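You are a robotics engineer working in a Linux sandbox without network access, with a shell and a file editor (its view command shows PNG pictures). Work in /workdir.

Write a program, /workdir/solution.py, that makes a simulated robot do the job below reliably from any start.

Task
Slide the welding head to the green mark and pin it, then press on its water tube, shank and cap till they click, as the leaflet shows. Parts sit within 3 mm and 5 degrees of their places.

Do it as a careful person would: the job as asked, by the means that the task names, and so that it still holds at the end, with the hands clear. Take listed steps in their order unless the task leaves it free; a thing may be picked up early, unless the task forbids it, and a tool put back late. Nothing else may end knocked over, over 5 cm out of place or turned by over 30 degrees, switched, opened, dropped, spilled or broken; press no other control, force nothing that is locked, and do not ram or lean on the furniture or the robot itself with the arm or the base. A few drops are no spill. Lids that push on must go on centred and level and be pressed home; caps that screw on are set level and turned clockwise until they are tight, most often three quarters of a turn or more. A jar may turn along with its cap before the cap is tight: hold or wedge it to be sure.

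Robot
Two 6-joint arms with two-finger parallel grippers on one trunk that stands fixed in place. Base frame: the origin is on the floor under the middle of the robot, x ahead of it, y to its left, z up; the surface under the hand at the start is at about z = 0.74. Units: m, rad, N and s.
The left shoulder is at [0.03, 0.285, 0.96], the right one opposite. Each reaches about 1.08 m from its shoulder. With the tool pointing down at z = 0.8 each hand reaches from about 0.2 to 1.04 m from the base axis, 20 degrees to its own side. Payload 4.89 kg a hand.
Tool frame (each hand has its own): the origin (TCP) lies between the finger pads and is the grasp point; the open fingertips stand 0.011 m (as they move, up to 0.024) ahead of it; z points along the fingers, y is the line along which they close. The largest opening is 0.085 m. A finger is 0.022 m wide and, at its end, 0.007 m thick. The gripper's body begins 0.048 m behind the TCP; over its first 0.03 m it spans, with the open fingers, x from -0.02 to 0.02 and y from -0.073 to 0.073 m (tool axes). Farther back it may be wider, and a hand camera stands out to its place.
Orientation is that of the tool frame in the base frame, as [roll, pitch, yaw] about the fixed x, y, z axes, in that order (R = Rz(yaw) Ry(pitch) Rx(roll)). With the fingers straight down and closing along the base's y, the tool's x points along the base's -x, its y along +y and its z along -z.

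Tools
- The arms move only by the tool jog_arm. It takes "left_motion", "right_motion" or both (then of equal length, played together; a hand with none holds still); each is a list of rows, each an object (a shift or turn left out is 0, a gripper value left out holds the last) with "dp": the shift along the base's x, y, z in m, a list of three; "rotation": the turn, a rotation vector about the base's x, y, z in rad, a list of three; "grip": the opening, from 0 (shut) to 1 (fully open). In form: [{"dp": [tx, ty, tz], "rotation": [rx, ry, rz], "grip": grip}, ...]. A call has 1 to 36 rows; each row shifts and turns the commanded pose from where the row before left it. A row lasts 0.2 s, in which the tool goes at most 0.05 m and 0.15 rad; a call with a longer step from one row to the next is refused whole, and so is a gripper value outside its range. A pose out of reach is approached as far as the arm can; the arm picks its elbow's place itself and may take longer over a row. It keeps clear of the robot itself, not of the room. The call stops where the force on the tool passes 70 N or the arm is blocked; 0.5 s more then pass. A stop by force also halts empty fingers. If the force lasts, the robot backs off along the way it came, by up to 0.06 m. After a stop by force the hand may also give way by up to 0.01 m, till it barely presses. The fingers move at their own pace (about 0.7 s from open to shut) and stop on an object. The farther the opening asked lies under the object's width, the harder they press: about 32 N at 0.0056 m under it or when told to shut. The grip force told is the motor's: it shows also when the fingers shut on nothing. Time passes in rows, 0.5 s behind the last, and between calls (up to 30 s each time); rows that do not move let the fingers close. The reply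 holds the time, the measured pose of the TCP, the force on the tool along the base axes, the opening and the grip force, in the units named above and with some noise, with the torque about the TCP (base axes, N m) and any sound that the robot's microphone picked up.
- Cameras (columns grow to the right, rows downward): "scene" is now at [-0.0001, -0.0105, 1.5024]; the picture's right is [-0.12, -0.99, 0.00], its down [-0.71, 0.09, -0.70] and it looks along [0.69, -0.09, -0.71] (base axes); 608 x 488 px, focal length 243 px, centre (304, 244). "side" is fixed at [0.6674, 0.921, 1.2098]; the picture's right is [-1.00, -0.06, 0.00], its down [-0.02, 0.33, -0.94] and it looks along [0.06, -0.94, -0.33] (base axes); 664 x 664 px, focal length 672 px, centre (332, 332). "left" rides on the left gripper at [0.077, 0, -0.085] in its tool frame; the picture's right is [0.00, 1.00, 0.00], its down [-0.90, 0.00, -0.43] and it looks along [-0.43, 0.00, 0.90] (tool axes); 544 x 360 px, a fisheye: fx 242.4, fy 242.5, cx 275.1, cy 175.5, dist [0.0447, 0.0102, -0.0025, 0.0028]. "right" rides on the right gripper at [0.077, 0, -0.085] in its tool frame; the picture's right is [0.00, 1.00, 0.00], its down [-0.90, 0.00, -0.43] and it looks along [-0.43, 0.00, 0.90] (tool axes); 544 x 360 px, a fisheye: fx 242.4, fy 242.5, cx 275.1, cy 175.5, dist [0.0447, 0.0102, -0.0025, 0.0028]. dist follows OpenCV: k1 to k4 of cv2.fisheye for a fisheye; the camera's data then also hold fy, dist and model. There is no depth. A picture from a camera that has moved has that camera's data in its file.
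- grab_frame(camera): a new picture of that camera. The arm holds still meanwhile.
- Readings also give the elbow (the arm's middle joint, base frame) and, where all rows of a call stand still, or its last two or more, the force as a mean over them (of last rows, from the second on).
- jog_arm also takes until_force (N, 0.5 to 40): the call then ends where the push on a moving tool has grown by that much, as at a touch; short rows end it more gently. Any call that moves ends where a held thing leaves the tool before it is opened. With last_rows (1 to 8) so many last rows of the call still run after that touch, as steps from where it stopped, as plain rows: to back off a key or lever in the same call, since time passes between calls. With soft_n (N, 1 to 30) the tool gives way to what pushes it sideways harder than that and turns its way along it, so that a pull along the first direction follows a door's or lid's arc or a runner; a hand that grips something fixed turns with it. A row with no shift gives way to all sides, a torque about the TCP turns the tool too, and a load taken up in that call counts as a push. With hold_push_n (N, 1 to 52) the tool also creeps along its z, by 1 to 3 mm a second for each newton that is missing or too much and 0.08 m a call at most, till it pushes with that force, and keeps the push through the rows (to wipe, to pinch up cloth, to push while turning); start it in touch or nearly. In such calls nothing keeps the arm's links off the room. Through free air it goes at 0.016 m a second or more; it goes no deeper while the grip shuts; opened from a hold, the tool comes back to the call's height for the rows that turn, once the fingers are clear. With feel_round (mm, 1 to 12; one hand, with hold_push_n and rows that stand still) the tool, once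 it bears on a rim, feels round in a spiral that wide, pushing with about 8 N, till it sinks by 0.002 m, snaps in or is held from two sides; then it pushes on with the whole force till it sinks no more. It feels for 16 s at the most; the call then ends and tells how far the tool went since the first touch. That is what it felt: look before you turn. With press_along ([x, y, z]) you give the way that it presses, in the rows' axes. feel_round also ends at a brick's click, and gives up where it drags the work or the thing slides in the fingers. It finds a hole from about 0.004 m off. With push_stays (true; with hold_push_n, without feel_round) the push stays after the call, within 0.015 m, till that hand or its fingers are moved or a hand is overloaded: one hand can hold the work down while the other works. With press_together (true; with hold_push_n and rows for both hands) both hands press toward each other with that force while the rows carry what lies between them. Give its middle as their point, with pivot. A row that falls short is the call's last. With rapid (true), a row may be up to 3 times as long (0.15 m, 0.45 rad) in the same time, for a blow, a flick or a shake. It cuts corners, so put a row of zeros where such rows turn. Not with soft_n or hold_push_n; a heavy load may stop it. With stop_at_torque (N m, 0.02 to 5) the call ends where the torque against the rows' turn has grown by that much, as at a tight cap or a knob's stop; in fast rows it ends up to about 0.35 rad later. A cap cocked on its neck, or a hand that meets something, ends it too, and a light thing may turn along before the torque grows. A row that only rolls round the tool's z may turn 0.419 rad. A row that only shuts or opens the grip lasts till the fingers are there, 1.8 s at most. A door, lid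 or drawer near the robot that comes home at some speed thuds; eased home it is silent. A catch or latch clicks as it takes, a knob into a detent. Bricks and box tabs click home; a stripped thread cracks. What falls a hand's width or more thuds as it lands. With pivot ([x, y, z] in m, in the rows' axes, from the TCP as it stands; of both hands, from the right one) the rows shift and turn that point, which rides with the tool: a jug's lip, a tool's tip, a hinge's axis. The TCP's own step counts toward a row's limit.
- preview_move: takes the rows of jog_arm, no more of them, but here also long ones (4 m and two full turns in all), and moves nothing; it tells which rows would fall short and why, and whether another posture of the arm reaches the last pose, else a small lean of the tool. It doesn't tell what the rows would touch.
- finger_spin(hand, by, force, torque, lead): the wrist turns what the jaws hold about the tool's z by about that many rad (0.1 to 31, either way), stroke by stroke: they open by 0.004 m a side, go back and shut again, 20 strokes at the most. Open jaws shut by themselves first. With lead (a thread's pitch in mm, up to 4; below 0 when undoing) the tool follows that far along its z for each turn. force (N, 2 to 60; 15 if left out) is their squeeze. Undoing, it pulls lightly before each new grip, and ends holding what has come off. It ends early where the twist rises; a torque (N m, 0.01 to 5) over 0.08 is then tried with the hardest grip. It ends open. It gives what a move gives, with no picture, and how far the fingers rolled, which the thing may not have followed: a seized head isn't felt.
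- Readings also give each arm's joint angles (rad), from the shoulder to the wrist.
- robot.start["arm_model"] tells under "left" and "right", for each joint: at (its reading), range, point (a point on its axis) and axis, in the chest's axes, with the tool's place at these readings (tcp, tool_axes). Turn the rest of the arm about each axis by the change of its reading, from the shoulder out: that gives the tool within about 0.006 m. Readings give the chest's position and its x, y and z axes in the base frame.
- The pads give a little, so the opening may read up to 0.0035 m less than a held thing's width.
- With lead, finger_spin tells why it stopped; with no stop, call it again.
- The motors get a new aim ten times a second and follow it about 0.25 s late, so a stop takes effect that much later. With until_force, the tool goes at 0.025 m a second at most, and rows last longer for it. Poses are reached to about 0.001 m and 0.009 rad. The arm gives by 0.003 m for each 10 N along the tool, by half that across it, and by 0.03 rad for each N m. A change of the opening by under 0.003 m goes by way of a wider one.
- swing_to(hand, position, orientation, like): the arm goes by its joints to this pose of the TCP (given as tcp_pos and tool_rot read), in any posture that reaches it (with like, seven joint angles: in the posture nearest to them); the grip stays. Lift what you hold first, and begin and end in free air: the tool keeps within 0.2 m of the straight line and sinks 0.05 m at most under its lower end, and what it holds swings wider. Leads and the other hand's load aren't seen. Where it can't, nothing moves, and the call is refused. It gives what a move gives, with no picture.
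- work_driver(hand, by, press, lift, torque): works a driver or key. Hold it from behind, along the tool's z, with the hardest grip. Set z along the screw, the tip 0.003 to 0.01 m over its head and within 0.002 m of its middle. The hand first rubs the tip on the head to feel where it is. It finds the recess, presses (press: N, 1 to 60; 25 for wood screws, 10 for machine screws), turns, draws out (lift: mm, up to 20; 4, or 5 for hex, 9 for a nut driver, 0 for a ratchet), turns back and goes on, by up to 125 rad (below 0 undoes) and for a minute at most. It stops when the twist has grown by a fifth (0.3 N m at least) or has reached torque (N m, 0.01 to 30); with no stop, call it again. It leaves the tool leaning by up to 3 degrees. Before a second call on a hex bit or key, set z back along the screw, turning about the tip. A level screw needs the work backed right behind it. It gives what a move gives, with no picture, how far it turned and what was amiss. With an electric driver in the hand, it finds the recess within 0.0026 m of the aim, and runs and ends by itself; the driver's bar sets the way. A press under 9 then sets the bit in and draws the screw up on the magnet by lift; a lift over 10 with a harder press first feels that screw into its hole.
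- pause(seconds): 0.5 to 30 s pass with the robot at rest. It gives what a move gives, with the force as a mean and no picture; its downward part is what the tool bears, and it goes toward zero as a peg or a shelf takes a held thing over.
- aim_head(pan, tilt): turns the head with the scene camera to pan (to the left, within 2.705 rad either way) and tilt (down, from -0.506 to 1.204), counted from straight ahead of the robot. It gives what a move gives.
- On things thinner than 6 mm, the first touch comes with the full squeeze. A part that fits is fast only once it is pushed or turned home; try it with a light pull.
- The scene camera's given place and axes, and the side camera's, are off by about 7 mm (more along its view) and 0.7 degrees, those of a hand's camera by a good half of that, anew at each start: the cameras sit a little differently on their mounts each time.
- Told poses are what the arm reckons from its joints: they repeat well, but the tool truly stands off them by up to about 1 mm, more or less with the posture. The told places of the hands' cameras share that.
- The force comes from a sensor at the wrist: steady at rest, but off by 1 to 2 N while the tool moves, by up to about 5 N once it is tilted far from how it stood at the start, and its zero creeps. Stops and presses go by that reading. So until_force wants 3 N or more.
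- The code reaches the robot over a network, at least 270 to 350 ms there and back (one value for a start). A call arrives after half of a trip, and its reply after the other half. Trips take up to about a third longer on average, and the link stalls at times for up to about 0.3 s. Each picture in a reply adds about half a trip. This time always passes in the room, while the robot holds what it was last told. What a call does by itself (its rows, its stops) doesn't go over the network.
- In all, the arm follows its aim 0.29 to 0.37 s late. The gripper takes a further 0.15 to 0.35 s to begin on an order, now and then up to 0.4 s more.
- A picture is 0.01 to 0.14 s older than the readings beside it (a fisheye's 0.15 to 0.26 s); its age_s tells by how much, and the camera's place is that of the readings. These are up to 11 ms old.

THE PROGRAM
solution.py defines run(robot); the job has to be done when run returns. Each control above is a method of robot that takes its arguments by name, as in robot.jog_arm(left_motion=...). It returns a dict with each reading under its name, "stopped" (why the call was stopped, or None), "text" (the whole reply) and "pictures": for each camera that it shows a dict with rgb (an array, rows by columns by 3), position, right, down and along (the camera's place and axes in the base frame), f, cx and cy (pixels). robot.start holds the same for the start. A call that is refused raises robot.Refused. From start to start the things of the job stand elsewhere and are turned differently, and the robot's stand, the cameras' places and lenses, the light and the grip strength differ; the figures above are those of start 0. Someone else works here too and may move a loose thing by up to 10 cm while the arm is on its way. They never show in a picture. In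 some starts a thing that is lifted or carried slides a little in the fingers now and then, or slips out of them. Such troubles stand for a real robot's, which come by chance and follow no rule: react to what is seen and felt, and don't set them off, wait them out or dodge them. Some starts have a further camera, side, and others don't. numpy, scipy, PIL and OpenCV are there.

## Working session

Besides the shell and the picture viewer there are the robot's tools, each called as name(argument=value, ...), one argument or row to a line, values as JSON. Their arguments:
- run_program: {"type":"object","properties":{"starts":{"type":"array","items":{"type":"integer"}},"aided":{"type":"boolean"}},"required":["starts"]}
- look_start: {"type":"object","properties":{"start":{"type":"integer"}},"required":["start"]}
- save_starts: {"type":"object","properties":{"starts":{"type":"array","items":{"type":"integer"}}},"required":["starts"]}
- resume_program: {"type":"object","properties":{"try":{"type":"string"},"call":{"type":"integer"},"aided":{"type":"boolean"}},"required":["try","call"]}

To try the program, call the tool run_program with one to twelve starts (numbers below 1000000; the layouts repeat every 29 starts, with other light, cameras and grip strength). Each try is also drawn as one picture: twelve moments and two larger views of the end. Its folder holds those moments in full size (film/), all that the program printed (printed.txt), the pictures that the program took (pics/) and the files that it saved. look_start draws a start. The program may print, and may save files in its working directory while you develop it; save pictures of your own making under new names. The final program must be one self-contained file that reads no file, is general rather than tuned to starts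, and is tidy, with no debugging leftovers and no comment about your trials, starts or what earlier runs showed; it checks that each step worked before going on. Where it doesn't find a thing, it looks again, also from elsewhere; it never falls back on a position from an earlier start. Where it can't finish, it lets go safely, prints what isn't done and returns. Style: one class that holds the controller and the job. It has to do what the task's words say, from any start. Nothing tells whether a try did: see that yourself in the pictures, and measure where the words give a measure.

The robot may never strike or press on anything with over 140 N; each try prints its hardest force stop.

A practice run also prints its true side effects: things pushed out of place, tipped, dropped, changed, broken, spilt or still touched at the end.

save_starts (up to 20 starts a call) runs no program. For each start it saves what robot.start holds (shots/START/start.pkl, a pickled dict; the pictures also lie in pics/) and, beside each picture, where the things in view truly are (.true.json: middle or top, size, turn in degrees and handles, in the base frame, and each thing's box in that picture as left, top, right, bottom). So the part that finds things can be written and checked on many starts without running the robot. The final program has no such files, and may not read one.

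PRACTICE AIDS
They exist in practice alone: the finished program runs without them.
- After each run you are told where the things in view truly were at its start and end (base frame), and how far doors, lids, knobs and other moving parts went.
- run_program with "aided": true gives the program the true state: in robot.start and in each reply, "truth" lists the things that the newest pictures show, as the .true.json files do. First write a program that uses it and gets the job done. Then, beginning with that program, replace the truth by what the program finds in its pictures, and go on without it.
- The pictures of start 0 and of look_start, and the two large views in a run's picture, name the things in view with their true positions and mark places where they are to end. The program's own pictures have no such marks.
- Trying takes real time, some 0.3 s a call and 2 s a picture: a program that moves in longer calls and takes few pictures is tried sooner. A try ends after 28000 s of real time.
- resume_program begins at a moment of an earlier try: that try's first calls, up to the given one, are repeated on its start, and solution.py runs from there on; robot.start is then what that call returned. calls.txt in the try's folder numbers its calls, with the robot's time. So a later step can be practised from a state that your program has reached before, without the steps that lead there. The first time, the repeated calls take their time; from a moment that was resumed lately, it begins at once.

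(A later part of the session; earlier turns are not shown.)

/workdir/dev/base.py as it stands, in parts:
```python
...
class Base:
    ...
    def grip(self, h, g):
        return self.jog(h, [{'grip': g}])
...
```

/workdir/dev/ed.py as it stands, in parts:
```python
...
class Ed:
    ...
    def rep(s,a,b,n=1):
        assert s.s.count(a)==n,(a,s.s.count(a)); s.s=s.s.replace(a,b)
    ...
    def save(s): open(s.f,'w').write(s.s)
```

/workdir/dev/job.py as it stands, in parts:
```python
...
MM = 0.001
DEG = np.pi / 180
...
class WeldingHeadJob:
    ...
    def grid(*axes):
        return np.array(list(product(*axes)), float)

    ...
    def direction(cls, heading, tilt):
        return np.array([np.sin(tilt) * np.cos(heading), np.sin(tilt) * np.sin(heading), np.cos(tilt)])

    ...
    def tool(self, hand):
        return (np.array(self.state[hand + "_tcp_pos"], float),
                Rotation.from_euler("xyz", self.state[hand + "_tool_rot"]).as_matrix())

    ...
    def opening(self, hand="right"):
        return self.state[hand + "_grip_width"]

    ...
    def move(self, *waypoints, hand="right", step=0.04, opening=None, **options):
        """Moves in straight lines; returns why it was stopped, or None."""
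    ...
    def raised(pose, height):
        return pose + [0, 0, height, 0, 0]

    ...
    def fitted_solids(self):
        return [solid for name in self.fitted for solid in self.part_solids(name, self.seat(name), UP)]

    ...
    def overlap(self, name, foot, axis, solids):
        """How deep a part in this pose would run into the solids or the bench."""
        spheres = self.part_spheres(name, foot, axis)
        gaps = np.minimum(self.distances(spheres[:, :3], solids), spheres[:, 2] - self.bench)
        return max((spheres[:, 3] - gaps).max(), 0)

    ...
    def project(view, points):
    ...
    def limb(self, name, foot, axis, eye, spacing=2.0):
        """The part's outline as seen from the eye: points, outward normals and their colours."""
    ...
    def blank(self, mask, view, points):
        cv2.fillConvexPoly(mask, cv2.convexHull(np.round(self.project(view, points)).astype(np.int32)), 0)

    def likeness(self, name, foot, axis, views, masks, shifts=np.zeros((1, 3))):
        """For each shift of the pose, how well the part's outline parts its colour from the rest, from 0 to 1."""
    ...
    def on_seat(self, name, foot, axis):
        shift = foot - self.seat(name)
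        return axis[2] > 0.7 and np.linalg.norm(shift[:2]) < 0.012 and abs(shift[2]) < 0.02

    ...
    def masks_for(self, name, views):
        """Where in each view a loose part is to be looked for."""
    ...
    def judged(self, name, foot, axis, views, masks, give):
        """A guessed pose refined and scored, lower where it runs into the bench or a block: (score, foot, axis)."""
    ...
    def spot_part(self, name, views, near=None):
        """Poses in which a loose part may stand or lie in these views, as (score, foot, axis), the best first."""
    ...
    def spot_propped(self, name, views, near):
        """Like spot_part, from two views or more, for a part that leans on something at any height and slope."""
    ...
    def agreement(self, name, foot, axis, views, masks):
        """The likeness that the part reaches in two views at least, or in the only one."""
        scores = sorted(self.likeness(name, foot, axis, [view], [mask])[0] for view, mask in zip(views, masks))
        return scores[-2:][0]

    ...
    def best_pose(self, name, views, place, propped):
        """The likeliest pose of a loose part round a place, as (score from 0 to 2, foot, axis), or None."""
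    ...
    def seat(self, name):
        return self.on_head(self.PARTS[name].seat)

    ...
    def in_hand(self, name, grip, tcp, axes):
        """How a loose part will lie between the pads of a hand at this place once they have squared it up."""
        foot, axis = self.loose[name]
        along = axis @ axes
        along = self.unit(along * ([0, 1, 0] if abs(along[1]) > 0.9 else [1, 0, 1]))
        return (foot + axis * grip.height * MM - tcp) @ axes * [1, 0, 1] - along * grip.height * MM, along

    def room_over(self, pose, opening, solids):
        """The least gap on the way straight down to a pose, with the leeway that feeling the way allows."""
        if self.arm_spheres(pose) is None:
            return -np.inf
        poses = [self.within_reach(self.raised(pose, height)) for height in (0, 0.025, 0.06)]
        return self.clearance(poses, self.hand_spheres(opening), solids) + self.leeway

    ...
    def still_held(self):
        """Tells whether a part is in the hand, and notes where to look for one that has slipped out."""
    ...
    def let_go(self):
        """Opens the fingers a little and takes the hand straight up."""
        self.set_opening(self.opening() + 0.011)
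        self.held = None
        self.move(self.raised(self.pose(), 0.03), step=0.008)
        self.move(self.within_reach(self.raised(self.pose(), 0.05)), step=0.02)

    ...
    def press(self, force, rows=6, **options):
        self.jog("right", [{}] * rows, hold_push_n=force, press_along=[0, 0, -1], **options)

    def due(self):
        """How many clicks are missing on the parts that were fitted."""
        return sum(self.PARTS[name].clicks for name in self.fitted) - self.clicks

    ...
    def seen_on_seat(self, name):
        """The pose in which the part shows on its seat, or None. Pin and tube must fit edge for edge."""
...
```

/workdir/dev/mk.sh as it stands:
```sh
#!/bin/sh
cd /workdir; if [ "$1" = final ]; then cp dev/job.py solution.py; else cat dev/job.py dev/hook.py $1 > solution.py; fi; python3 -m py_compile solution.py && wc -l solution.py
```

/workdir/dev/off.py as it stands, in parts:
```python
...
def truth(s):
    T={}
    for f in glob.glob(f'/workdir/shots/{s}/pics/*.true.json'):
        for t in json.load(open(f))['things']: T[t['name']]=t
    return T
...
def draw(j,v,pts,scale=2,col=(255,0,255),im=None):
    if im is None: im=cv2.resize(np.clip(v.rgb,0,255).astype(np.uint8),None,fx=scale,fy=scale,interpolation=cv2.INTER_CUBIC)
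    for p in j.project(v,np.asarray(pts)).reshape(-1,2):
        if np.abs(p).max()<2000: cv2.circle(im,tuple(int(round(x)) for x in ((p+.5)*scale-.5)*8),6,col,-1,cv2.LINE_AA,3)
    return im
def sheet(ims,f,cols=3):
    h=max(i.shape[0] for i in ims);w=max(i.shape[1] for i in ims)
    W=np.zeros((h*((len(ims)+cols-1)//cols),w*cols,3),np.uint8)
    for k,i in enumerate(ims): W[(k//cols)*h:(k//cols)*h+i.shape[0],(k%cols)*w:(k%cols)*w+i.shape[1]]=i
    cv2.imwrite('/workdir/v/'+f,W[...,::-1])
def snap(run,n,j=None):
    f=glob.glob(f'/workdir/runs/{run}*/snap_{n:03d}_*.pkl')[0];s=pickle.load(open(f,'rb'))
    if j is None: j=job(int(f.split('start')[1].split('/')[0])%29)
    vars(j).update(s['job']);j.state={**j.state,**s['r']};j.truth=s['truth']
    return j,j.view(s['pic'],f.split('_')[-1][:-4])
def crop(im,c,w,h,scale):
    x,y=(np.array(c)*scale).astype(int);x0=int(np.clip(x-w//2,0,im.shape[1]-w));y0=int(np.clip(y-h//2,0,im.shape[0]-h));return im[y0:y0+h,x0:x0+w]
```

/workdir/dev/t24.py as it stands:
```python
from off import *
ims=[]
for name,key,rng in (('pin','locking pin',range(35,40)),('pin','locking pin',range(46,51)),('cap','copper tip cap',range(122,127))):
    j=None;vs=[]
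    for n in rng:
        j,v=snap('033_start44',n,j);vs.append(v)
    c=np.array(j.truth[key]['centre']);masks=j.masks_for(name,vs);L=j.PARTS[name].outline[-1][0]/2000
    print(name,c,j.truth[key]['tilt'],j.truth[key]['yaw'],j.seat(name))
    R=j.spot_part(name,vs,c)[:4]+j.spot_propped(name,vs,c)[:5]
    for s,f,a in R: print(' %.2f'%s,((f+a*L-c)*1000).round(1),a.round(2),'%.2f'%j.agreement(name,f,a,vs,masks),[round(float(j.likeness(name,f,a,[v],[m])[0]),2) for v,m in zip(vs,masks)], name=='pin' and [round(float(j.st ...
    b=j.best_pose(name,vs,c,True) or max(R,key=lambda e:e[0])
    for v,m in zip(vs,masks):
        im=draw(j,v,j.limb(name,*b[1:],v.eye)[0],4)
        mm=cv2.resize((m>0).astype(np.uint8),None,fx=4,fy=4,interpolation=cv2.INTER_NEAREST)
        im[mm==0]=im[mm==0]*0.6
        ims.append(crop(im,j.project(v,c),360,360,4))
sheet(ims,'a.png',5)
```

```bash
cd /workdir/runs; grep -h -B3 "pick \[" 033_start53*/log.txt 033_start44*/log.txt | grep -e "pick \[" -e plan_grip | cut -c1-170; echo; grep -h -e "plan_grip.*LIFT" -e "pick \[" 0[23]*/log.txt | grep -A1 LIFT | grep -v '^--' | paste - - | grep "LIFT.*pick" | awk '{print $4,$8,$10,$12,$14,$16,$18, $(NF>30?29:28), $0}' | sed 's/(pic [0-9]*, cpu [0-9.]*)//g' | awk '{$1=$2=$3=$4=$5=$6=$7=$8="";print}' | cut -c1-200 | head -80
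```

```text
  71.5 c31   plan_grip ['pin'] -> fit head 72 lean 20 h 39 open 43 w 23 cost 0.8 (pic 12, cpu 0.3)
  90.0 c38   pick ['pin'] -> (True, 0.0228, 26.8, array([19.0909,  0.    , 60.582 ])) (pic 14, cpu 0.2)
 108.6 c49   plan_grip ['tube'] -> fit head 26 lean 20 h 38 open 26 w 6 cost 0.1 (pic 18, cpu 0.0)
 125.7 c56   pick ['tube'] -> (True, 0.006, 25.3, array([17.7667,  0.    , 59.9246])) (pic 20, cpu 0.2)
 164.6 c77   plan_grip ['shank'] -> fit head 12 lean 20 h 38 open 44 w 24 cost 0.0 (pic 24, cpu 0.0)
 181.3 c84   pick ['shank'] -> (True, 0.024, 26.4, array([18.6388,  0.    , 58.8226])) (pic 26, cpu 0.2)
 255.7 c116   plan_grip ['shank'] -> fit head -141 lean -53 h 46 open 44 w 24 cost 3.0 (pic 40, cpu 0.1)
 283.4 c123   pick ['shank'] -> (True, 0.0244, 26.9, array([31.0677, -0.    , 63.3283])) (pic 42, cpu 0.2)
 368.5 c164   plan_grip ['cap'] -> fit head 19 lean 20 h 4.5 open 36 w 16 cost 0.0 (pic 46, cpu 0.0)
 385.6 c172   pick ['cap'] -> (True, 0.0159, 27.1, array([ 6.6856, -0.    , 28.698 ])) (pic 48, cpu 0.2)
 456.3 c206   plan_grip ['cap'] -> LIFT head -6 lean 15 h 7 open 65 w 16 cost 5.9 (pic 62, cpu 0.3)
 481.1 c215   pick ['cap'] -> (False, 0.0648, 0.1, None) (pic 64, cpu 0.3)
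 503.5 c227   plan_grip ['cap'] -> LIFT head -7 lean 15 h 7 open 65 w 16 cost 6.5 (pic 69, cpu 0.6)
 528.2 c236   pick ['cap'] -> (False, 0.0652, 0.1, None) (pic 71, cpu 0.2)
 549.9 c248   plan_grip ['cap'] -> LIFT head -6 lean 15 h 7 open 65 w 16 cost 5.9 (pic 76, cpu 0.3)
 574.7 c257   pick ['cap'] -> (False, 0.0643, 0.1, None) (pic 78, cpu 0.3)
 596.7 c269   plan_grip ['cap'] -> LIFT head 84 lean 30 h 7 open 65 w 16 cost 6.6 (pic 83, cpu 0.7)
 624.0 c278   pick ['cap'] -> (False, 0.0652, 0.1, None) (pic 85, cpu 0.3)
 649.2 c290   plan_grip ['cap'] -> LIFT head 39 lean 15 h 10.0 open 40 w 20 cost 6.6 (pic 90, cpu 0.6)
 672.8 c298   pick ['cap'] -> (True, 0.02, 26.8, array([  0.1511, -10.    ,  19.8691])) (pic 92, cpu 0.3)
 711.1 c316   plan_grip ['cap'] -> fit head 105 lean -38 h 4.5 open 36 w 16 cost 0.8 (pic 97, cpu 0.0)
 733.0 c324   pick ['cap'] -> (True, 0.0156, 26.9, array([ 3.0441,  0.    , 27.2521])) (pic 99, cpu 0.3)
  73.1 c31   plan_grip ['pin'] -> fit head 18 lean 20 h 39 open 43 w 23 cost 0.4 (pic 12, cpu 0.1)
  91.1 c38   pick ['pin'] -> (True, 0.0228, 34.7, array([18.728 ,  0.    , 60.2513])) (pic 14, cpu 0.2)
 164.1 c73   plan_grip ['pin'] -> fit head 0 lean -38 h 39 open 43 w 23 cost 0.6 (pic 28, cpu 0.1)
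 188.7 c81   pick ['pin'] -> (True, 0.0228, 34.6, array([36.3465,  0.    , 48.8438])) (pic 30, cpu 0.2)
 236.0 c104   plan_grip ['pin'] -> fit head -88 lean -25 h 39 open 43 w 23 cost 1.6 (pic 39, cpu 0.2)
 255.3 c111   pick ['pin'] -> (True, 0.0236, 34.7, array([37.0871,  0.    , 50.4648])) (pic 41, cpu 0.2)
 350.8 c151   pick ['pin'] -> (False, 0.0449, 0.0, None) (pic 50, cpu 0.1)
 370.9 c162   plan_grip ['pin'] -> fit head 46 lean 20 h 39 open 43 w 23 cost 0.6 (pic 55, cpu 0.2)
 387.7 c168   pick ['pin'] -> (False, 0.0432, 0.1, None) (pic 55, cpu 0.0)
 423.0 c185   pick ['pin'] -> (False, 0.0432, 0.1, None) (pic 60, cpu 0.0)
 458.6 c204   plan_grip ['pin'] -> LIFT head 2 lean 0 h 39 open 43 w 23 cost 5.9 (pic 68, cpu 0.9)
 478.7 c211   pick ['pin'] -> (True, 0.0228, 35.1, array([-48.1992,   0.    ,  23.7704])) (pic 70, cpu 0.2)
 526.4 c230   plan_grip ['pin'] -> fit head -111 lean -41 h 39 open 43 w 23 cost 1.7 (pic 75, cpu 0.1)
 551.9 c238   pick ['pin'] -> (True, 0.0228, 34.7, array([35.2706,  0.    , 48.4214])) (pic 77, cpu 0.2)
 595.2 c260   plan_grip ['tube'] -> fit head 10 lean 20 h 38 open 26 w 6 cost 0.1 (pic 81, cpu 0.0)
 611.1 c267   pick ['tube'] -> (True, 0.006, 33.1, array([18.3622,  0.    , 59.4591])) (pic 83, cpu 0.2)
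 650.9 c289   plan_grip ['shank'] -> fit head 17 lean 20 h 38 open 44 w 24 cost 0.0 (pic 87, cpu 0.0)
 666.5 c296   pick ['shank'] -> (True, 0.0236, 34.2, array([18.0378,  0.    , 60.3028])) (pic 89, cpu 0.2)
 695.6 c310   plan_grip ['shank'] -> fit head -8 lean 20 h 38 open 44 w 24 cost 0.3 (pic 95, cpu 0.0)
 711.3 c317   pick ['shank'] -> (True, 0.0236, 34.7, array([18.6123,  0.    , 59.3352])) (pic 97, cpu 0.2)
 753.6 c338   plan_grip ['cap'] -> fit head 23 lean 20 h 4.5 open 36 w 16 cost 0.0 (pic 101, cpu 0.0)
 770.8 c346   pick ['cap'] -> (True, 0.0161, 35.3, array([ 6.7819,  0.    , 28.5121])) (pic 103, cpu 0.2)
 816.6 c368   plan_grip ['cap'] -> LIFT head 46 lean 15 h 7 open 65 w 16 cost 7.2 (pic 112, cpu 2.1)
 833.0 c373   pick ['cap'] -> (False, 0.0653, 0.1, None) (pic 114, cpu 0.2)
 856.1 c386   plan_grip ['cap'] -> LIFT head -58 lean -30 h 7 open 58 w 16 cost 8.2 (pic 119, cpu 3.4)
 877.8 c394   pick ['cap'] -> (False, 0.0576, 0.0, None) (pic 121, cpu 0.2)

        185.3 c91 plan_grip ['shank'] -> LIFT head -61 lean 0 h 45 open 44 w 24 cost 3.6 204.4 c99 pick ['shank'] -> (True, 0.023, 21.1, array([45.5626, 0. , 10.1367]))
        209.6 c92 plan_grip ['tube'] -> LIFT head 25 lean 0 h 20 open 48 w 6 cost 5.7 227.7 c99 pick ['tube'] -> (True, 0.0056, 35.7, array([18.0341, 0. , 9.6667]))
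        442.9 c205 plan_grip ['shank'] -> LIFT head 86 lean 15 h 45 open 45 w 24 cost 4.1 462.4 c213 pick ['shank'] -> (True, 0.0237, 37.1, array([-43.8433, 0. , 23.8162]))
        248.3 c114 plan_grip ['tube'] -> LIFT head 63 lean 0 h 6 open 26 w 6 cost 4.6 267.2 c122 pick ['tube'] -> (True, 0.0059, 22.7, array([ 6.7023, -0. , 22.0544]))
        542.6 c238 plan_grip ['shank'] -> LIFT head 22 lean 0 h 45 open 45 w 24 cost 3.1 562.0 c246 pick ['shank'] -> (False, 0.0, 19.3, None)
        569.6 c251 plan_grip ['shank'] -> LIFT head 18 lean 0 h 45 open 44 w 24 cost 3.1 583.5 c256 pick ['shank'] -> (False, 0.0452, 0.0, None)
        597.7 c264 plan_grip ['shank'] -> LIFT head 25 lean 0 h 45 open 45 w 24 cost 3.0 615.0 c272 pick ['shank'] -> (True, 0.0231, 23.3, array([-45.3343, -0. , 12.3902]))
        404.0 c185 plan_grip ['cap'] -> LIFT head 24 lean 0 h 7 open 36 w 16 cost 3.1 422.2 c193 pick ['cap'] -> (True, 0.0158, 45.1, array([-5.9642, -0. , 11.1068]))
        448.3 c204 plan_grip ['cap'] -> LIFT head 47 lean 0 h 7 open 36 w 16 cost 3.3 465.9 c212 pick ['cap'] -> (True, 0.0158, 44.9, array([-7.1278, 0. , 11.9234]))
        169.7 c76 plan_grip ['tube'] -> LIFT head -47 lean 0 h 6 open 26 w 6 cost 4.9 190.8 c84 pick ['tube'] -> (True, 0.0057, 41.5, array([-6.4614, 0. , 21.9778]))
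        205.7 c90 plan_grip ['tube'] -> LIFT head -45 lean 0 h 20 open 26 w 6 cost 4.6 222.8 c95 pick ['tube'] -> (False, 0.0258, 0.1, None)
        240.9 c103 plan_grip ['tube'] -> LIFT head -16 lean 0 h 34 open 30 w 6 cost 3.9 250.8 c106 pick ['tube'] -> (False, 0.03, 0.1, None)
        257.0 c110 plan_grip ['tube'] -> LIFT head 1 lean 0 h 34 open 26 w 6 cost 4.5 279.4 c117 pick ['tube'] -> (False, 0.0255, 0.1, None)
        285.2 c121 plan_grip ['tube'] -> LIFT head -2 lean 0 h 34 open 26 w 6 cost 4.3 306.1 c127 pick ['tube'] -> (False, 0.0262, 0.0, None)
        328.6 c138 plan_grip ['tube'] -> LIFT head -3 lean -15 h 34 open 26 w 6 cost 4.0 338.8 c141 pick ['tube'] -> (False, 0.0262, 0.0, None)
        345.4 c145 plan_grip ['tube'] -> LIFT head -35 lean 0 h 34 open 35 w 6 cost 5.2 357.9 c148 pick ['tube'] -> (False, 0.0357, 0.0, None)
        364.4 c152 plan_grip ['tube'] -> LIFT head -10 lean -15 h 34 open 30 w 6 cost 5.5 374.6 c155 pick ['tube'] -> (False, 0.0308, 0.1, None)
        381.2 c159 plan_grip ['tube'] -> LIFT head 16 lean 0 h 34 open 18 w 6 cost 4.3 390.4 c162 pick ['tube'] -> (False, 0.0175, 0.0, None)
        397.2 c166 plan_grip ['tube'] -> LIFT head -1 lean 0 h 20 open 30 w 6 cost 5.5 408.0 c169 pick ['tube'] -> (False, 0.0308, 0.0, None)
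        272.8 c116 plan_grip ['tube'] -> LIFT head -38 lean 0 h 6 open 34 w 6 cost 5.7 296.0 c124 pick ['tube'] -> (True, 0.0057, 40.9, array([-6.2828, 0. , 21.1883]))
        360.2 c166 plan_grip ['shank'] -> LIFT head 111 lean 0 h 45 open 37 w 24 cost 6.3 385.4 c175 pick ['shank'] -> (False, 0.0395, 0.0, None)
        414.9 c189 plan_grip ['shank'] -> LIFT head 110 lean 30 h 45 open 37 w 24 cost 6.7 441.2 c198 pick ['shank'] -> (False, 0.0395, 0.2, None)
        472.0 c212 plan_grip ['shank'] -> LIFT head 88 lean 0 h 45 open 54 w 24 cost 7.3 496.9 c220 pick ['shank'] -> (True, 0.0237, 33.8, array([45.0391, 0. , 19.7381]))
        717.8 c321 plan_grip ['cap'] -> LIFT head 88 lean 0 h 10.0 open 40 w 20 cost 7.6 740.4 c329 pick ['cap'] -> (True, 0.02, 32.7, array([-8.8008, 10. , 17.2241]))
        719.1 c310 plan_grip ['cap'] -> LIFT head -42 lean -30 h 7 open 45 w 16 cost 10.7 741.0 c317 pick ['cap'] -> (True, 0.0182, 34.2, array([ 6.7677, 0. , 24.2713]))
        776.0 c335 plan_grip ['cap'] -> LIFT head 27 lean 0 h 7 open 36 w 16 cost 3.9 799.3 c343 pick ['cap'] -> (True, 0.0158, 33.9, array([ 9.4788, -0. , 24.308 ]))
        987.2 c427 plan_grip ['cap'] -> LIFT head 34 lean 0 h 7 open 32 w 16 cost 8.3 1010.6 c435 pick ['cap'] -> (True, 0.0155, 33.5, array([16.2727, -0. , 16.7213]))
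        206.3 c88 plan_grip ['tube'] -> LIFT head 0 lean 0 h 6 open 26 w 6 cost 6.0 230.4 c95 pick ['tube'] -> (True, 0.0055, 36.8, array([-3.4533, 0. , 13.5997]))
        904.8 c377 plan_grip ['cap'] -> LIFT head 98 lean 0 h 7 open 36 w 16 cost 6.3 925.6 c384 pick ['cap'] -> (True, 0.0161, 39.0, array([ 6.8907, -0. , 21.2232]))
        219.7 c100 plan_grip ['pin'] -> LIFT head 72 lean 45 h 39 open 43 w 23 cost 6.1 236.6 c105 pick ['pin'] -> (False, 0.0433, 0.1, None)
        265.7 c120 plan_grip ['pin'] -> LIFT head 41 lean 45 h 39 open 43 w 23 cost 5.9 282.0 c125 pick ['pin'] -> (False, 0.0433, 0.0, None)
        311.3 c140 plan_grip ['pin'] -> LIFT head 86 lean 45 h 39 open 43 w 23 cost 6.2 328.7 c145 pick ['pin'] -> (False, 0.0433, 0.0, None)
        357.6 c160 plan_grip ['pin'] -> LIFT head 56 lean 45 h 39 open 43 w 23 cost 5.9 378.9 c167 pick ['pin'] -> (True, 0.0226, 32.7, array([-18.1165, -0. , -14.4699]))
        131.0 c60 plan_grip ['pin'] -> LIFT head 75 lean 0 h 39 open 45 w 23 cost 3.9 155.4 c67 pick ['pin'] -> (True, 0.0232, 33.8, array([ 2.9579, 0. , 53.205 ]))
        787.7 c358 plan_grip ['cap'] -> LIFT head 7 lean 0 h 7 open 36 w 16 cost 3.0 807.5 c366 pick ['cap'] -> (True, 0.016, 33.6, array([-6.6042, 0. , 15.7596]))
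        323.1 c145 plan_grip ['pin'] -> LIFT head 75 lean 0 h 39 open 45 w 23 cost 4.4 350.8 c151 pick ['pin'] -> (False, 0.0449, 0.0, None)
        458.6 c204 plan_grip ['pin'] -> LIFT head 2 lean 0 h 39 open 43 w 23 cost 5.9 478.7 c211 pick ['pin'] -> (True, 0.0228, 35.1, array([-48.1992, 0. , 23.7704]))
        816.6 c368 plan_grip ['cap'] -> LIFT head 46 lean 15 h 7 open 65 w 16 cost 7.2 833.0 c373 pick ['cap'] -> (False, 0.0653, 0.1, None)
        856.1 c386 plan_grip ['cap'] -> LIFT head -58 lean -30 h 7 open 58 w 16 cost 8.2 877.8 c394 pick ['cap'] -> (False, 0.0576, 0.0, None)
        166.5 c74 plan_grip ['pin'] -> LIFT head -23 lean 15 h 39 open 43 w 23 cost 4.9 186.5 c82 pick ['pin'] -> (True, 0.0228, 27.1, array([28.3257, 0. , 9.779 ]))
        487.6 c222 plan_grip ['cap'] -> LIFT head 96 lean 0 h 7 open 45 w 16 cost 7.1 509.8 c229 pick ['cap'] -> (True, 0.0163, 27.3, array([-7.0556, 0. , 20.8681]))
        456.3 c206 plan_grip ['cap'] -> LIFT head -6 lean 15 h 7 open 65 w 16 cost 5.9 481.1 c215 pick ['cap'] -> (False, 0.0648, 0.1, None)
        503.5 c227 plan_grip ['cap'] -> LIFT head -7 lean 15 h 7 open 65 w 16 cost 6.5 528.2 c236 pick ['cap'] -> (False, 0.0652, 0.1, None)
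        549.9 c248 plan_grip ['cap'] -> LIFT head -6 lean 15 h 7 open 65 w 16 cost 5.9 574.7 c257 pick ['cap'] -> (False, 0.0643, 0.1, None)
        596.7 c269 plan_grip ['cap'] -> LIFT head 84 lean 30 h 7 open 65 w 16 cost 6.6 624.0 c278 pick ['cap'] -> (False, 0.0652, 0.1, None)
        649.2 c290 plan_grip ['cap'] -> LIFT head 39 lean 15 h 10.0 open 40 w 20 cost 6.6 672.8 c298 pick ['cap'] -> (True, 0.02, 26.8, array([ 0.1511, -10. , 19.8691]))
```

```bash
cd /workdir/runs; awk '$1>440 && $1<680' 033_start53*/log.txt | cut -c1-230 | grep -v spot_propped; echo; awk '$1>800 && $1<890' 033_start44*/log.txt | cut -c1-230 | grep -v spot_propped
```

```text
 456.3 c206   inspect ['cap'] -> (True, 'cap [ 0.927 -0.025  0.747] t88 err [ 0.3  0.8 -0.8] t90 holder [ 0.6293 -0.1457  0.7394 -1.1734]') (pic 62, cpu 3.7)
 456.3 c206   plan_grip ['cap'] -> LIFT head -6 lean 15 h 7 open 65 w 16 cost 5.9 (pic 62, cpu 0.3)
 478.4 c214    TRUTH moved copper tip cap [0.927, -0.025, 0.748] -> [0.934, -0.019, 0.748] 90 -142.0
 481.1 c215   pick ['cap'] -> (False, 0.0648, 0.1, None) (pic 64, cpu 0.3)
 481.1 c215  fit_part ['cap'] -> no (pic 64, cpu 7.2)
 503.5 c227   inspect ['cap'] -> (True, 'cap [ 0.935 -0.018  0.747] t88 err [ 0.9  0.6 -0.8] t90 holder [ 0.6293 -0.1457  0.7394 -1.1734]') (pic 69, cpu 2.9)
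 503.5 c227   plan_grip ['cap'] -> LIFT head -7 lean 15 h 7 open 65 w 16 cost 6.5 (pic 69, cpu 0.6)
 528.2 c236   pick ['cap'] -> (False, 0.0652, 0.1, None) (pic 71, cpu 0.2)
 528.2 c236  fit_part ['cap'] -> no (pic 71, cpu 3.7)
 549.9 c248   inspect ['cap'] -> (True, 'cap [ 0.936 -0.017  0.747] t89 err [ 1.1  0.6 -1.4] t90 holder [ 0.6293 -0.1457  0.7394 -1.1734]') (pic 76, cpu 3.3)
 549.9 c248   plan_grip ['cap'] -> LIFT head -6 lean 15 h 7 open 65 w 16 cost 5.9 (pic 76, cpu 0.3)
 574.7 c257   pick ['cap'] -> (False, 0.0643, 0.1, None) (pic 78, cpu 0.3)
 574.7 c257  fit_part ['cap'] -> no (pic 78, cpu 3.9)
 596.7 c269   inspect ['cap'] -> (True, 'cap [ 0.936 -0.017  0.747] t90 err [ 1.3  1.4 -1.4] t90 holder [ 0.6293 -0.1457  0.7394 -1.1734]') (pic 83, cpu 3.5)
 596.7 c269   plan_grip ['cap'] -> LIFT head 84 lean 30 h 7 open 65 w 16 cost 6.6 (pic 83, cpu 0.7)
 624.0 c278   pick ['cap'] -> (False, 0.0652, 0.1, None) (pic 85, cpu 0.3)
 624.0 c278  fit_part ['cap'] -> no (pic 85, cpu 4.5)
 649.2 c290   inspect ['cap'] -> (True, 'cap [ 0.938 -0.017  0.747] t90 err [ 0.6  1.  -1.3] t90 holder [ 0.6293 -0.1457  0.7394 -1.1734]') (pic 90, cpu 3.3)
 649.2 c290   plan_grip ['cap'] -> LIFT head 39 lean 15 h 10.0 open 40 w 20 cost 6.6 (pic 90, cpu 0.6)
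 672.8 c298   pick ['cap'] -> (True, 0.02, 26.8, array([  0.1511, -10.    ,  19.8691])) (pic 92, cpu 0.3)

 816.6 c368   inspect ['cap'] -> (True, 'cap [ 0.768 -0.092  0.789] t88 err [-0.2  2.   0.6] t90 holder [ 0.7336 -0.2989  0.74    1.5783]') (pic 112, cpu 3.2)
 816.6 c368   plan_grip ['cap'] -> LIFT head 46 lean 15 h 7 open 65 w 16 cost 7.2 (pic 112, cpu 2.1)
 830.3 c372    follow_part ['cap'] -> LOST (pic 114, cpu 0.1)
 833.0 c373   pick ['cap'] -> (False, 0.0653, 0.1, None) (pic 114, cpu 0.2)
 833.0 c373  fit_part ['cap'] -> no (pic 114, cpu 5.5)
 856.1 c386   inspect ['cap'] -> (True, 'cap [ 0.768 -0.089  0.79 ] t119 err [-0.3  4.9  1.6] t90 holder [ 0.7336 -0.2989  0.74    1.5783]') (pic 119, cpu 3.1)
 856.1 c386   plan_grip ['cap'] -> LIFT head -58 lean -30 h 7 open 58 w 16 cost 8.2 (pic 119, cpu 3.4)
 873.6 c392    TRUTH moved copper tip cap [0.768, -0.094, 0.788] -> [0.761, -0.084, 0.789] 115 122.0
 873.6 c392    . {} ['stopped in row 1 : the held thing left the tool'] F [0.5, 0.2, -0.3] w 0.0 
 877.8 c394   pick ['cap'] -> (False, 0.0576, 0.0, None) (pic 121, cpu 0.2)
 877.8 c394  fit_part ['cap'] -> no (pic 121, cpu 6.7)
```

```bash
cd /workdir/dev; cat ed.py; cat > p15.py <<'EOF'
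from ed import Ed
e = Ed()
e.rep("""        return axis[2] > 0.7 and np.linalg.norm(shift[:2]) < 0.012 and abs(shift[2]) < 0.02
""", """        play = 0.012 if name == "tube" else 0.005
        return axis[2] > 0.7 and np.linalg.norm(shift[:2]) < play and abs(shift[2]) < 0.02
""")
e.rep("""            if abs(self.opening() - grip.width) < 0.0035:
                self.tried_poses.pop()
                self.held = name, *self.in_hand(name, grip, *self.tool("right"))
                self.move(self.raised(self.pose(), 0.025), step=0.006)
                return self.still_held()
""", """            if grip.width - 0.0035 < self.opening() < min(grip.span, 1.5 * grip.width) + 0.0035:
                self.tried_poses.pop()
                self.held = name, *self.in_hand(name, grip, *self.tool("right"))
                if name == "shank" and self.on_seat(name, *self.loose[name]):
                    self.press(self.PARTS[name].press)
                    if self.due() < 0:
                        self.let_go()
                        return False
                self.move(self.raised(self.pose(), 0.025), step=0.006)
                return self.still_held()
""")
e.rep("""                cost += 2 * max(self.overlap(name, tcp + axes @ foot, axes @ axis, solids) - sunk, 0) / MM
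""", """                cost += 2 * max(self.overlap(name, tcp + axes @ foot, axes @ axis, solids) - sunk, 0) / MM
                if grip.span > grip.width + 0.01 and self.room_over(grip.pose, grip.width + 0.01, solids) < 0:
                    return np.inf
""")
e.rep("""        self.fitted.append(name)
        pose = self.seen_on_seat(name)
""", """        self.fitted.append(name)
        if name == "shank" and "cap" in self.fitted:
            name = "cap"
        pose = self.seen_on_seat(name)
""")
e.save()
EOF
python3 p15.py; ./mk.sh; awk 'length>120' job.py; python3 t24.py
```

```text
import sys
class Ed:
    def __init__(s,f='/workdir/dev/job.py'): s.f=f; s.s=open(f).read()
    def rep(s,a,b,n=1):
        assert s.s.count(a)==n,(a,s.s.count(a)); s.s=s.s.replace(a,b)
    def method(s,name,new):
        i=s.s.index('    def %s('%name)
        while s.s[:i].endswith(('    @staticmethod\n','    @classmethod\n','    @property\n')): i=s.s.rindex('    @',0,i)
        k=s.s.index('    def %s('%name)+5
        import re
        m=re.search(r'\n\n(    def |    @|    # ----|\ndef )',s.s[k:])
        e=k+m.start()+1
        s.s=s.s[:i]+(new.strip('\n')+'\n' if new.strip() else '')+s.s[e+(0 if new.strip() else 1):]
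    def save(s): open(s.f,'w').write(s.s)
1927 solution.py
        wider = [(foot + axis * level * MM - tcp) @ axes for level, radius, _ in part.outline if radius > width / MM / 1.9]
pin [ 0.763 -0.098  0.792] 90 93.0 [ 0.7428 -0.0929  0.7505]
 0.74 [14.4 16.6 -2. ] [ 0.04 -0.97  0.26] 0.80 [0.7, 0.68, 0.76, 0.8, 0.86] [0.0, 0.31, 0.0, 0.19, 0.0]
 0.73 [14.4 16.6 -1.9] [ 0.04 -0.97  0.25] 0.80 [0.7, 0.67, 0.76, 0.8, 0.86] [0.0, 0.31, 0.0, 0.17, 0.0]
 0.57 [ 15.9 -11.7   0. ] [-0.06  0.99 -0.11] 0.69 [0.6, 0.39, 0.69, 0.69, 0.75] [0.04, 0.09, 0.02, 0.07, 0.13]
 0.57 [ 15.8 -11.4   2.1] [-0.06  0.99 -0.13] 0.71 [0.62, 0.38, 0.67, 0.71, 0.75] [0.06, -0.05, 0.02, 0.07, 0.13]
pin [ 0.755 -0.096  0.792] 90 -124.0 [ 0.7428 -0.0929  0.7505]
 0.59 [-20.2  -1.6   1.2] [0.57 0.82 0.12] 0.66 [0.64, 0.58, 0.7, 0.66, 0.6] [0.04, 0.12, 0.21, 0.27, 0.24]
 0.59 [-20.2  -1.6   1.2] [0.56 0.82 0.12] 0.66 [0.64, 0.58, 0.69, 0.66, 0.6] [0.04, 0.15, 0.21, 0.27, 0.24]
 0.58 [-20.2  -1.7   1.2] [0.56 0.82 0.12] 0.66 [0.64, 0.58, 0.69, 0.66, 0.6] [0.07, 0.15, 0.21, 0.27, 0.24]
 0.58 [-20.4  -1.7   1.6] [0.58 0.81 0.1 ] 0.66 [0.63, 0.57, 0.69, 0.66, 0.59] [0.07, 0.11, 0.21, 0.27, 0.24]
cap [ 0.761 -0.084  0.789] 116 120.0 [ 0.7655 -0.0471  0.8888]
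 0.59 [1.4 3.4 0.2] [-0.  0.  1.] 0.38 [0.19, 0.31, 0.85, 0.29, 0.38] False
 0.59 [1.3 3.2 0.2] [-0.  0.  1.] 0.38 [0.18, 0.32, 0.85, 0.29, 0.38] False
 0.61 [ 1.4  3.8 -1.7] [0.01 0.1  0.99] 0.33 [0.33, 0.21, 0.79, 0.12, 0.28] False
 0.55 [ 1.7  4.  -1.6] [-0.15 -0.24  0.96] 0.44 [0.37, 0.24, 0.87, 0.05, 0.44] False
```

```bash
cd /workdir/dev; python3 - <<'EOF'
from ed import Ed
e=Ed()
e.rep('''"steel": (1 - bench) * (1 - warm),''','''"steel": plain,''')
e.rep('''        wider = [(foot + axis * level * MM - tcp) @ axes for level, radius, _ in part.outline if radius > width / MM / 1.9]
''','''        wider = [(foot + axis * level * MM - tcp) @ axes
                 for level, radius, _ in part.outline if radius > width / MM / 1.9]
''')
e.save()
EOF
python3 t24.py
```

```text
pin [ 0.763 -0.098  0.792] 90 93.0 [ 0.7428 -0.0929  0.7505]
 0.93 [ 0.7  1.6 -0.6] [1.   0.05 0.03] 0.93 [0.97, 0.84, 0.83, 0.8, 0.93] [0.78, 0.7, 0.44, 0.33, 0.38]
 0.92 [ 0.7  1.6 -0.6] [1.   0.05 0.03] 0.93 [0.97, 0.84, 0.83, 0.8, 0.93] [0.78, 0.7, 0.44, 0.33, 0.38]
 0.74 [14.4 16.6 -2. ] [ 0.04 -0.97  0.26] 0.80 [0.71, 0.68, 0.77, 0.8, 0.87] [0.0, 0.31, 0.0, 0.19, 0.0]
 0.74 [14.4 16.6 -1.9] [ 0.04 -0.97  0.25] 0.80 [0.7, 0.67, 0.77, 0.8, 0.87] [0.0, 0.31, 0.0, 0.17, 0.0]
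pin [ 0.755 -0.096  0.792] 90 -124.0 [ 0.7428 -0.0929  0.7505]
 0.90 [ 0.2  2.2 -0.8] [-0.83  0.56 -0.02] 0.91 [0.94, 0.84, 0.84, 0.77, 0.91] [0.92, 0.5, 0.6, 0.41, 0.52]
 0.90 [ 0.2  2.2 -0.8] [-0.83  0.56 -0.02] 0.91 [0.94, 0.84, 0.84, 0.77, 0.91] [0.92, 0.5, 0.6, 0.41, 0.52]
 0.89 [-0.1  2.5 -1.2] [-0.83  0.55  0.07] 0.91 [0.93, 0.82, 0.86, 0.79, 0.91] [0.96, 0.54, 0.57, 0.38, 0.63]
 0.57 [-20.2  -1.6   1.3] [0.57 0.82 0.12] 0.65 [0.63, 0.57, 0.67, 0.65, 0.57] [0.07, 0.11, 0.21, 0.29, 0.24]
cap [ 0.761 -0.084  0.789] 116 120.0 [ 0.7655 -0.0471  0.8888]
 0.59 [1.4 3.4 0.2] [-0.  0.  1.] 0.38 [0.19, 0.31, 0.85, 0.29, 0.38] False
 0.59 [1.3 3.2 0.2] [-0.  0.  1.] 0.38 [0.18, 0.32, 0.85, 0.29, 0.38] False
 0.61 [ 1.4  3.8 -1.7] [0.01 0.1  0.99] 0.33 [0.33, 0.21, 0.79, 0.12, 0.28] False
 0.55 [ 1.7  4.  -1.6] [-0.15 -0.24  0.96] 0.44 [0.37, 0.24, 0.87, 0.05, 0.44] False
```

View /workdir/v/a.png

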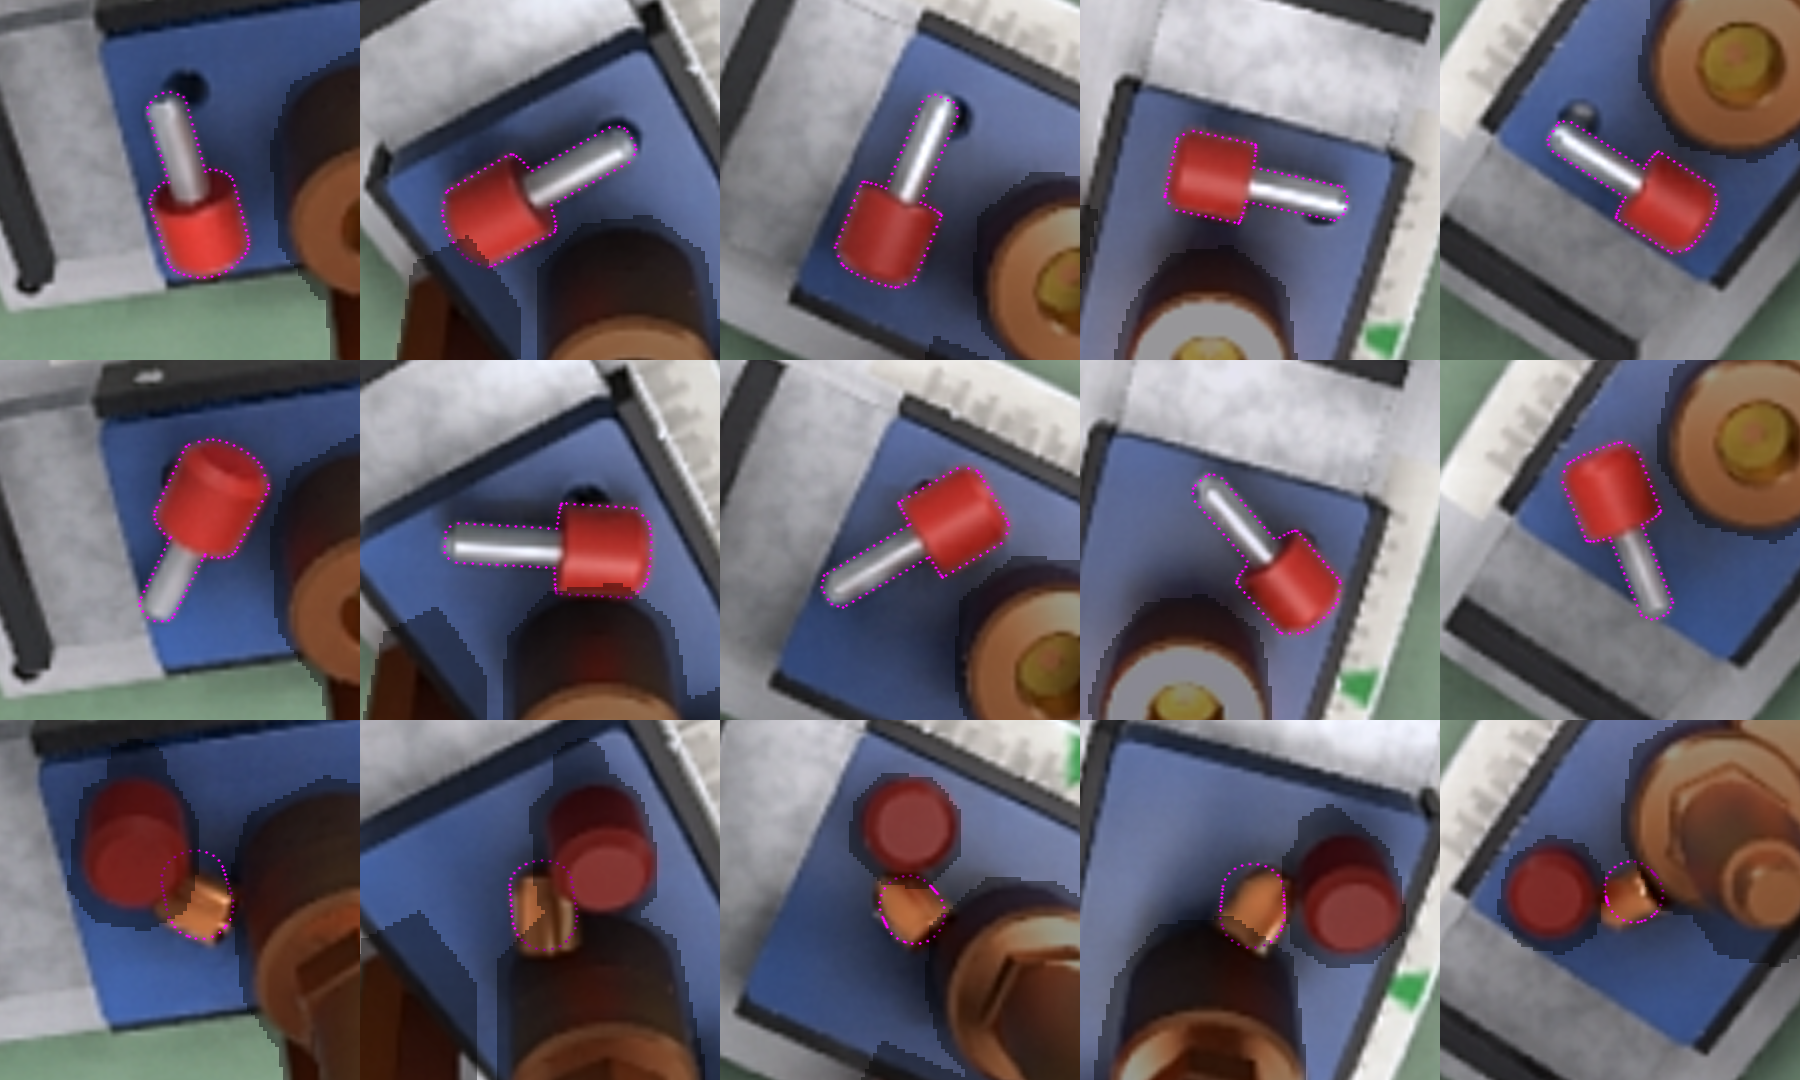

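```bash
cd /workdir/dev; python3 - <<'EOF'
from ed import Ed
e=Ed()
e.rep('''        warm += self.fitted_solids()
''','''        warm += [solid for solid in self.fitted_solids() if solid[0][2] > self.seat("pin")[2] + 0.025]
''')
e.rep('''self.blank(mask, view, centre + (local * (half + 1.5 * MM)) @ axes.T)''','''self.blank(mask, view, centre + (local * (half + (0.5 if is_round else 1.5) * MM)) @ axes.T)''')
e.save()
EOF
cat > t25.py <<'EOF'
from off import *
ims=[]
name,key='cap','copper tip cap'
for run,rng in (('033_start44',range(108,113)),('033_start44',range(115,120)),('033_start44',range(122,127))):
    j=None;vs=[]
    for n in rng:
        j,v=snap(run,n,j);vs.append(v)
    c=np.array(j.truth[key]['centre']);masks=j.masks_for(name,vs);L=j.PARTS[name].outline[-1][0]/2000
    print(name,c,j.truth[key]['tilt'],j.truth[key]['yaw'],j.seat(name))
    R=j.spot_part(name,vs,c)[:4]+j.spot_propped(name,vs,c)[:5]
    # exhaustive at truth
    G=[]
    sh=j.grid(*[np.arange(-3,3.1,1.5)]*3)*MM
    for h in range(0,360,10):
        a=j.direction(h*DEG,j.truth[key]['tilt']*DEG); s=j.likeness(name,c-a*L,a,vs,masks,sh); G.append((s.max(),c-a*L+sh[s.argmax()],a))
    G.sort(key=lambda e:-e[0]); R+=[G[0]]+[j.judged(name,*g[1:],vs,masks,1) for g in G[:3]]
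    for s,f,a in R: print(' %.2f'%s,((f+a*L-c)*1000).round(1),a.round(2),'%.2f'%j.agreement(name,f,a,vs,masks),[round(float(j.likeness(name,f,a,[v],[m])[0]),2) for v,m in zip(vs,masks)])
    b=j.best_pose(name,vs,c,True) or max(R,key=lambda e:e[0])
    for v,m in zip(vs,masks):
        im=draw(j,v,j.limb(name,*b[1:],v.eye)[0],6)
        mm=cv2.resize((m>0).astype(np.uint8),None,fx=6,fy=6,interpolation=cv2.INTER_NEAREST)
        im[mm==0]=im[mm==0]*0.6
        ims.append(crop(im,j.project(v,c),300,300,6))
sheet(ims,'a.png',5)
EOF
python3 t25.py
```

```text
cap [ 0.768 -0.094  0.788] 90 -179.0 [ 0.7655 -0.0471  0.8888]
 0.73 [-0.2  2.   0.7] [ 0.02 -1.    0.04] 0.81 [0.7, 0.59, 0.81, 0.85, 0.76]
 0.72 [-0.1  2.1  0.7] [-0.01 -1.    0.04] 0.79 [0.7, 0.57, 0.79, 0.83, 0.76]
 0.67 [-0.7  4.3  1.5] [0.23 0.97 0.01] 0.82 [0.61, 0.52, 0.82, 0.85, 0.8]
 0.62 [-0.3  4.9  1.6] [ 0.19  0.85 -0.49] 0.83 [0.32, 0.53, 0.84, 0.83, 0.78]
 0.64 [-0.2  1.9  1.2] [-0.03 -0.99  0.15] 0.82 [0.67, 0.65, 0.82, 0.82, 0.75]
 0.61 [-1.1  4.1  3.7] [-0.22  0.64  0.74] 0.87 [0.6, 0.37, 0.87, 0.78, 0.94]
 0.59 [-1.1  3.8  3.4] [-0.24  0.22  0.95] 0.84 [0.54, 0.53, 0.84, 0.77, 0.87]
 0.62 [-0.7  4.2  2.8] [-0.18  0.72  0.67] 0.87 [0.65, 0.34, 0.87, 0.78, 0.9]
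 0.83 [-1.5  1.5  1.5] [ 0.34 -0.94  0.  ] 0.84 [0.64, 0.77, 0.86, 0.84, 0.77]
 0.74 [-0.6  2.   1.5] [ 0.08 -1.    0.04] 0.82 [0.61, 0.59, 0.84, 0.81, 0.82]
 0.72 [-0.1  2.1  0.8] [-0.01 -1.    0.04] 0.80 [0.69, 0.57, 0.8, 0.83, 0.76]
 0.72 [-1.   2.5  2. ] [ 0.16 -0.99 -0.03] 0.77 [0.58, 0.7, 0.85, 0.77, 0.76]
cap [ 0.768 -0.094  0.788] 90 -179.0 [ 0.7655 -0.0471  0.8888]
 0.71 [0.5 2.4 0.3] [ 0.05 -1.    0.01] 0.81 [0.75, 0.52, 0.87, 0.81, 0.72]
 0.67 [-0.7  4.4  1.7] [0.1  0.99 0.02] 0.85 [0.49, 0.48, 0.85, 0.91, 0.73]
 0.65 [-0.8  4.3  1.7] [0.07 1.   0.03] 0.81 [0.48, 0.51, 0.81, 0.91, 0.72]
 0.62 [-0.3  5.1  1.6] [ 0.2   0.86 -0.47] 0.85 [0.39, 0.54, 0.85, 0.89, 0.73]
 0.63 [0.3 2.  1.5] [ 0.05 -0.98  0.18] 0.87 [0.62, 0.6, 0.89, 0.87, 0.7]
 0.60 [0.3 1.9 2.1] [ 0.03 -0.97  0.25] 0.85 [0.53, 0.57, 0.89, 0.85, 0.7]
 0.58 [-0.2  5.2  2.8] [-0.17  0.65  0.74] 0.80 [0.55, 0.38, 0.94, 0.8, 0.8]
 0.55 [-0.4  5.2  2.4] [-0.24  0.73  0.64] 0.79 [0.56, 0.36, 0.86, 0.79, 0.75]
 0.84 [-1.5  1.5  1.5] [ 0.34 -0.94  0.  ] 0.83 [0.69, 0.71, 0.83, 0.85, 0.78]
 0.71 [0.3 2.5 1.2] [ 0.09 -1.    0.  ] 0.86 [0.66, 0.49, 0.86, 0.86, 0.71]
 0.72 [0.5 2.4 0.5] [ 0.06 -1.    0.02] 0.83 [0.74, 0.53, 0.86, 0.83, 0.72]
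 0.71 [0.4 2.5 0.6] [ 0.04 -1.    0.01] 0.82 [0.72, 0.51, 0.86, 0.82, 0.72]
cap [ 0.761 -0.084  0.789] 116 120.0 [ 0.7655 -0.0471  0.8888]
 0.63 [0.9 3.  0.3] [-0.  0.  1.] 0.40 [0.2, 0.4, 0.89, 0.33, 0.38]
 0.63 [1.  3.  0.3] [0. 0. 1.] 0.39 [0.24, 0.39, 0.89, 0.31, 0.39]
 0.52 [0.2 2.7 0.1] [-0.36 -0.82 -0.44] 0.48 [0.29, 0.33, 0.57, 0.48, 0.45]
 0.49 [ 1.8  5.  -1.8] [ 0.63  0.63 -0.45] 0.44 [0.42, 0.43, 0.64, 0.29, 0.44]
 0.71 [ 1.1  3.2 -1.8] [-0.07 -0.08  0.99] 0.36 [0.33, 0.32, 0.88, 0.26, 0.36]
 0.65 [ 1.2  3.5 -1.9] [-0.03  0.1   0.99] 0.38 [0.38, 0.26, 0.84, 0.14, 0.31]
 0.46 [ 1.2  3.4 -1.6] [-0.11 -0.17  0.98] 0.44 [0.37, 0.31, 0.71, 0.12, 0.44]
 0.56 [ 0.8  3.1 -1.8] [ 0.08 -0.06  0.99] 0.37 [0.34, 0.33, 0.69, 0.31, 0.37]
 0.65 [0.  1.5 0. ] [-0.31 -0.84 -0.44] 0.52 [0.31, 0.32, 0.69, 0.52, 0.5]
 0.47 [-0.9  2.2  0.7] [-0.42 -0.8  -0.42] 0.39 [0.35, 0.29, 0.6, 0.39, 0.36]
 0.47 [-0.3  2.5 -0. ] [ 0.77  0.48 -0.42] 0.48 [0.48, 0.36, 0.61, 0.36, 0.39]
 0.39 [-0.2  2.4  0.5] [ 0.74  0.52 -0.42] 0.53 [0.53, 0.38, 0.56, 0.37, 0.38]
```

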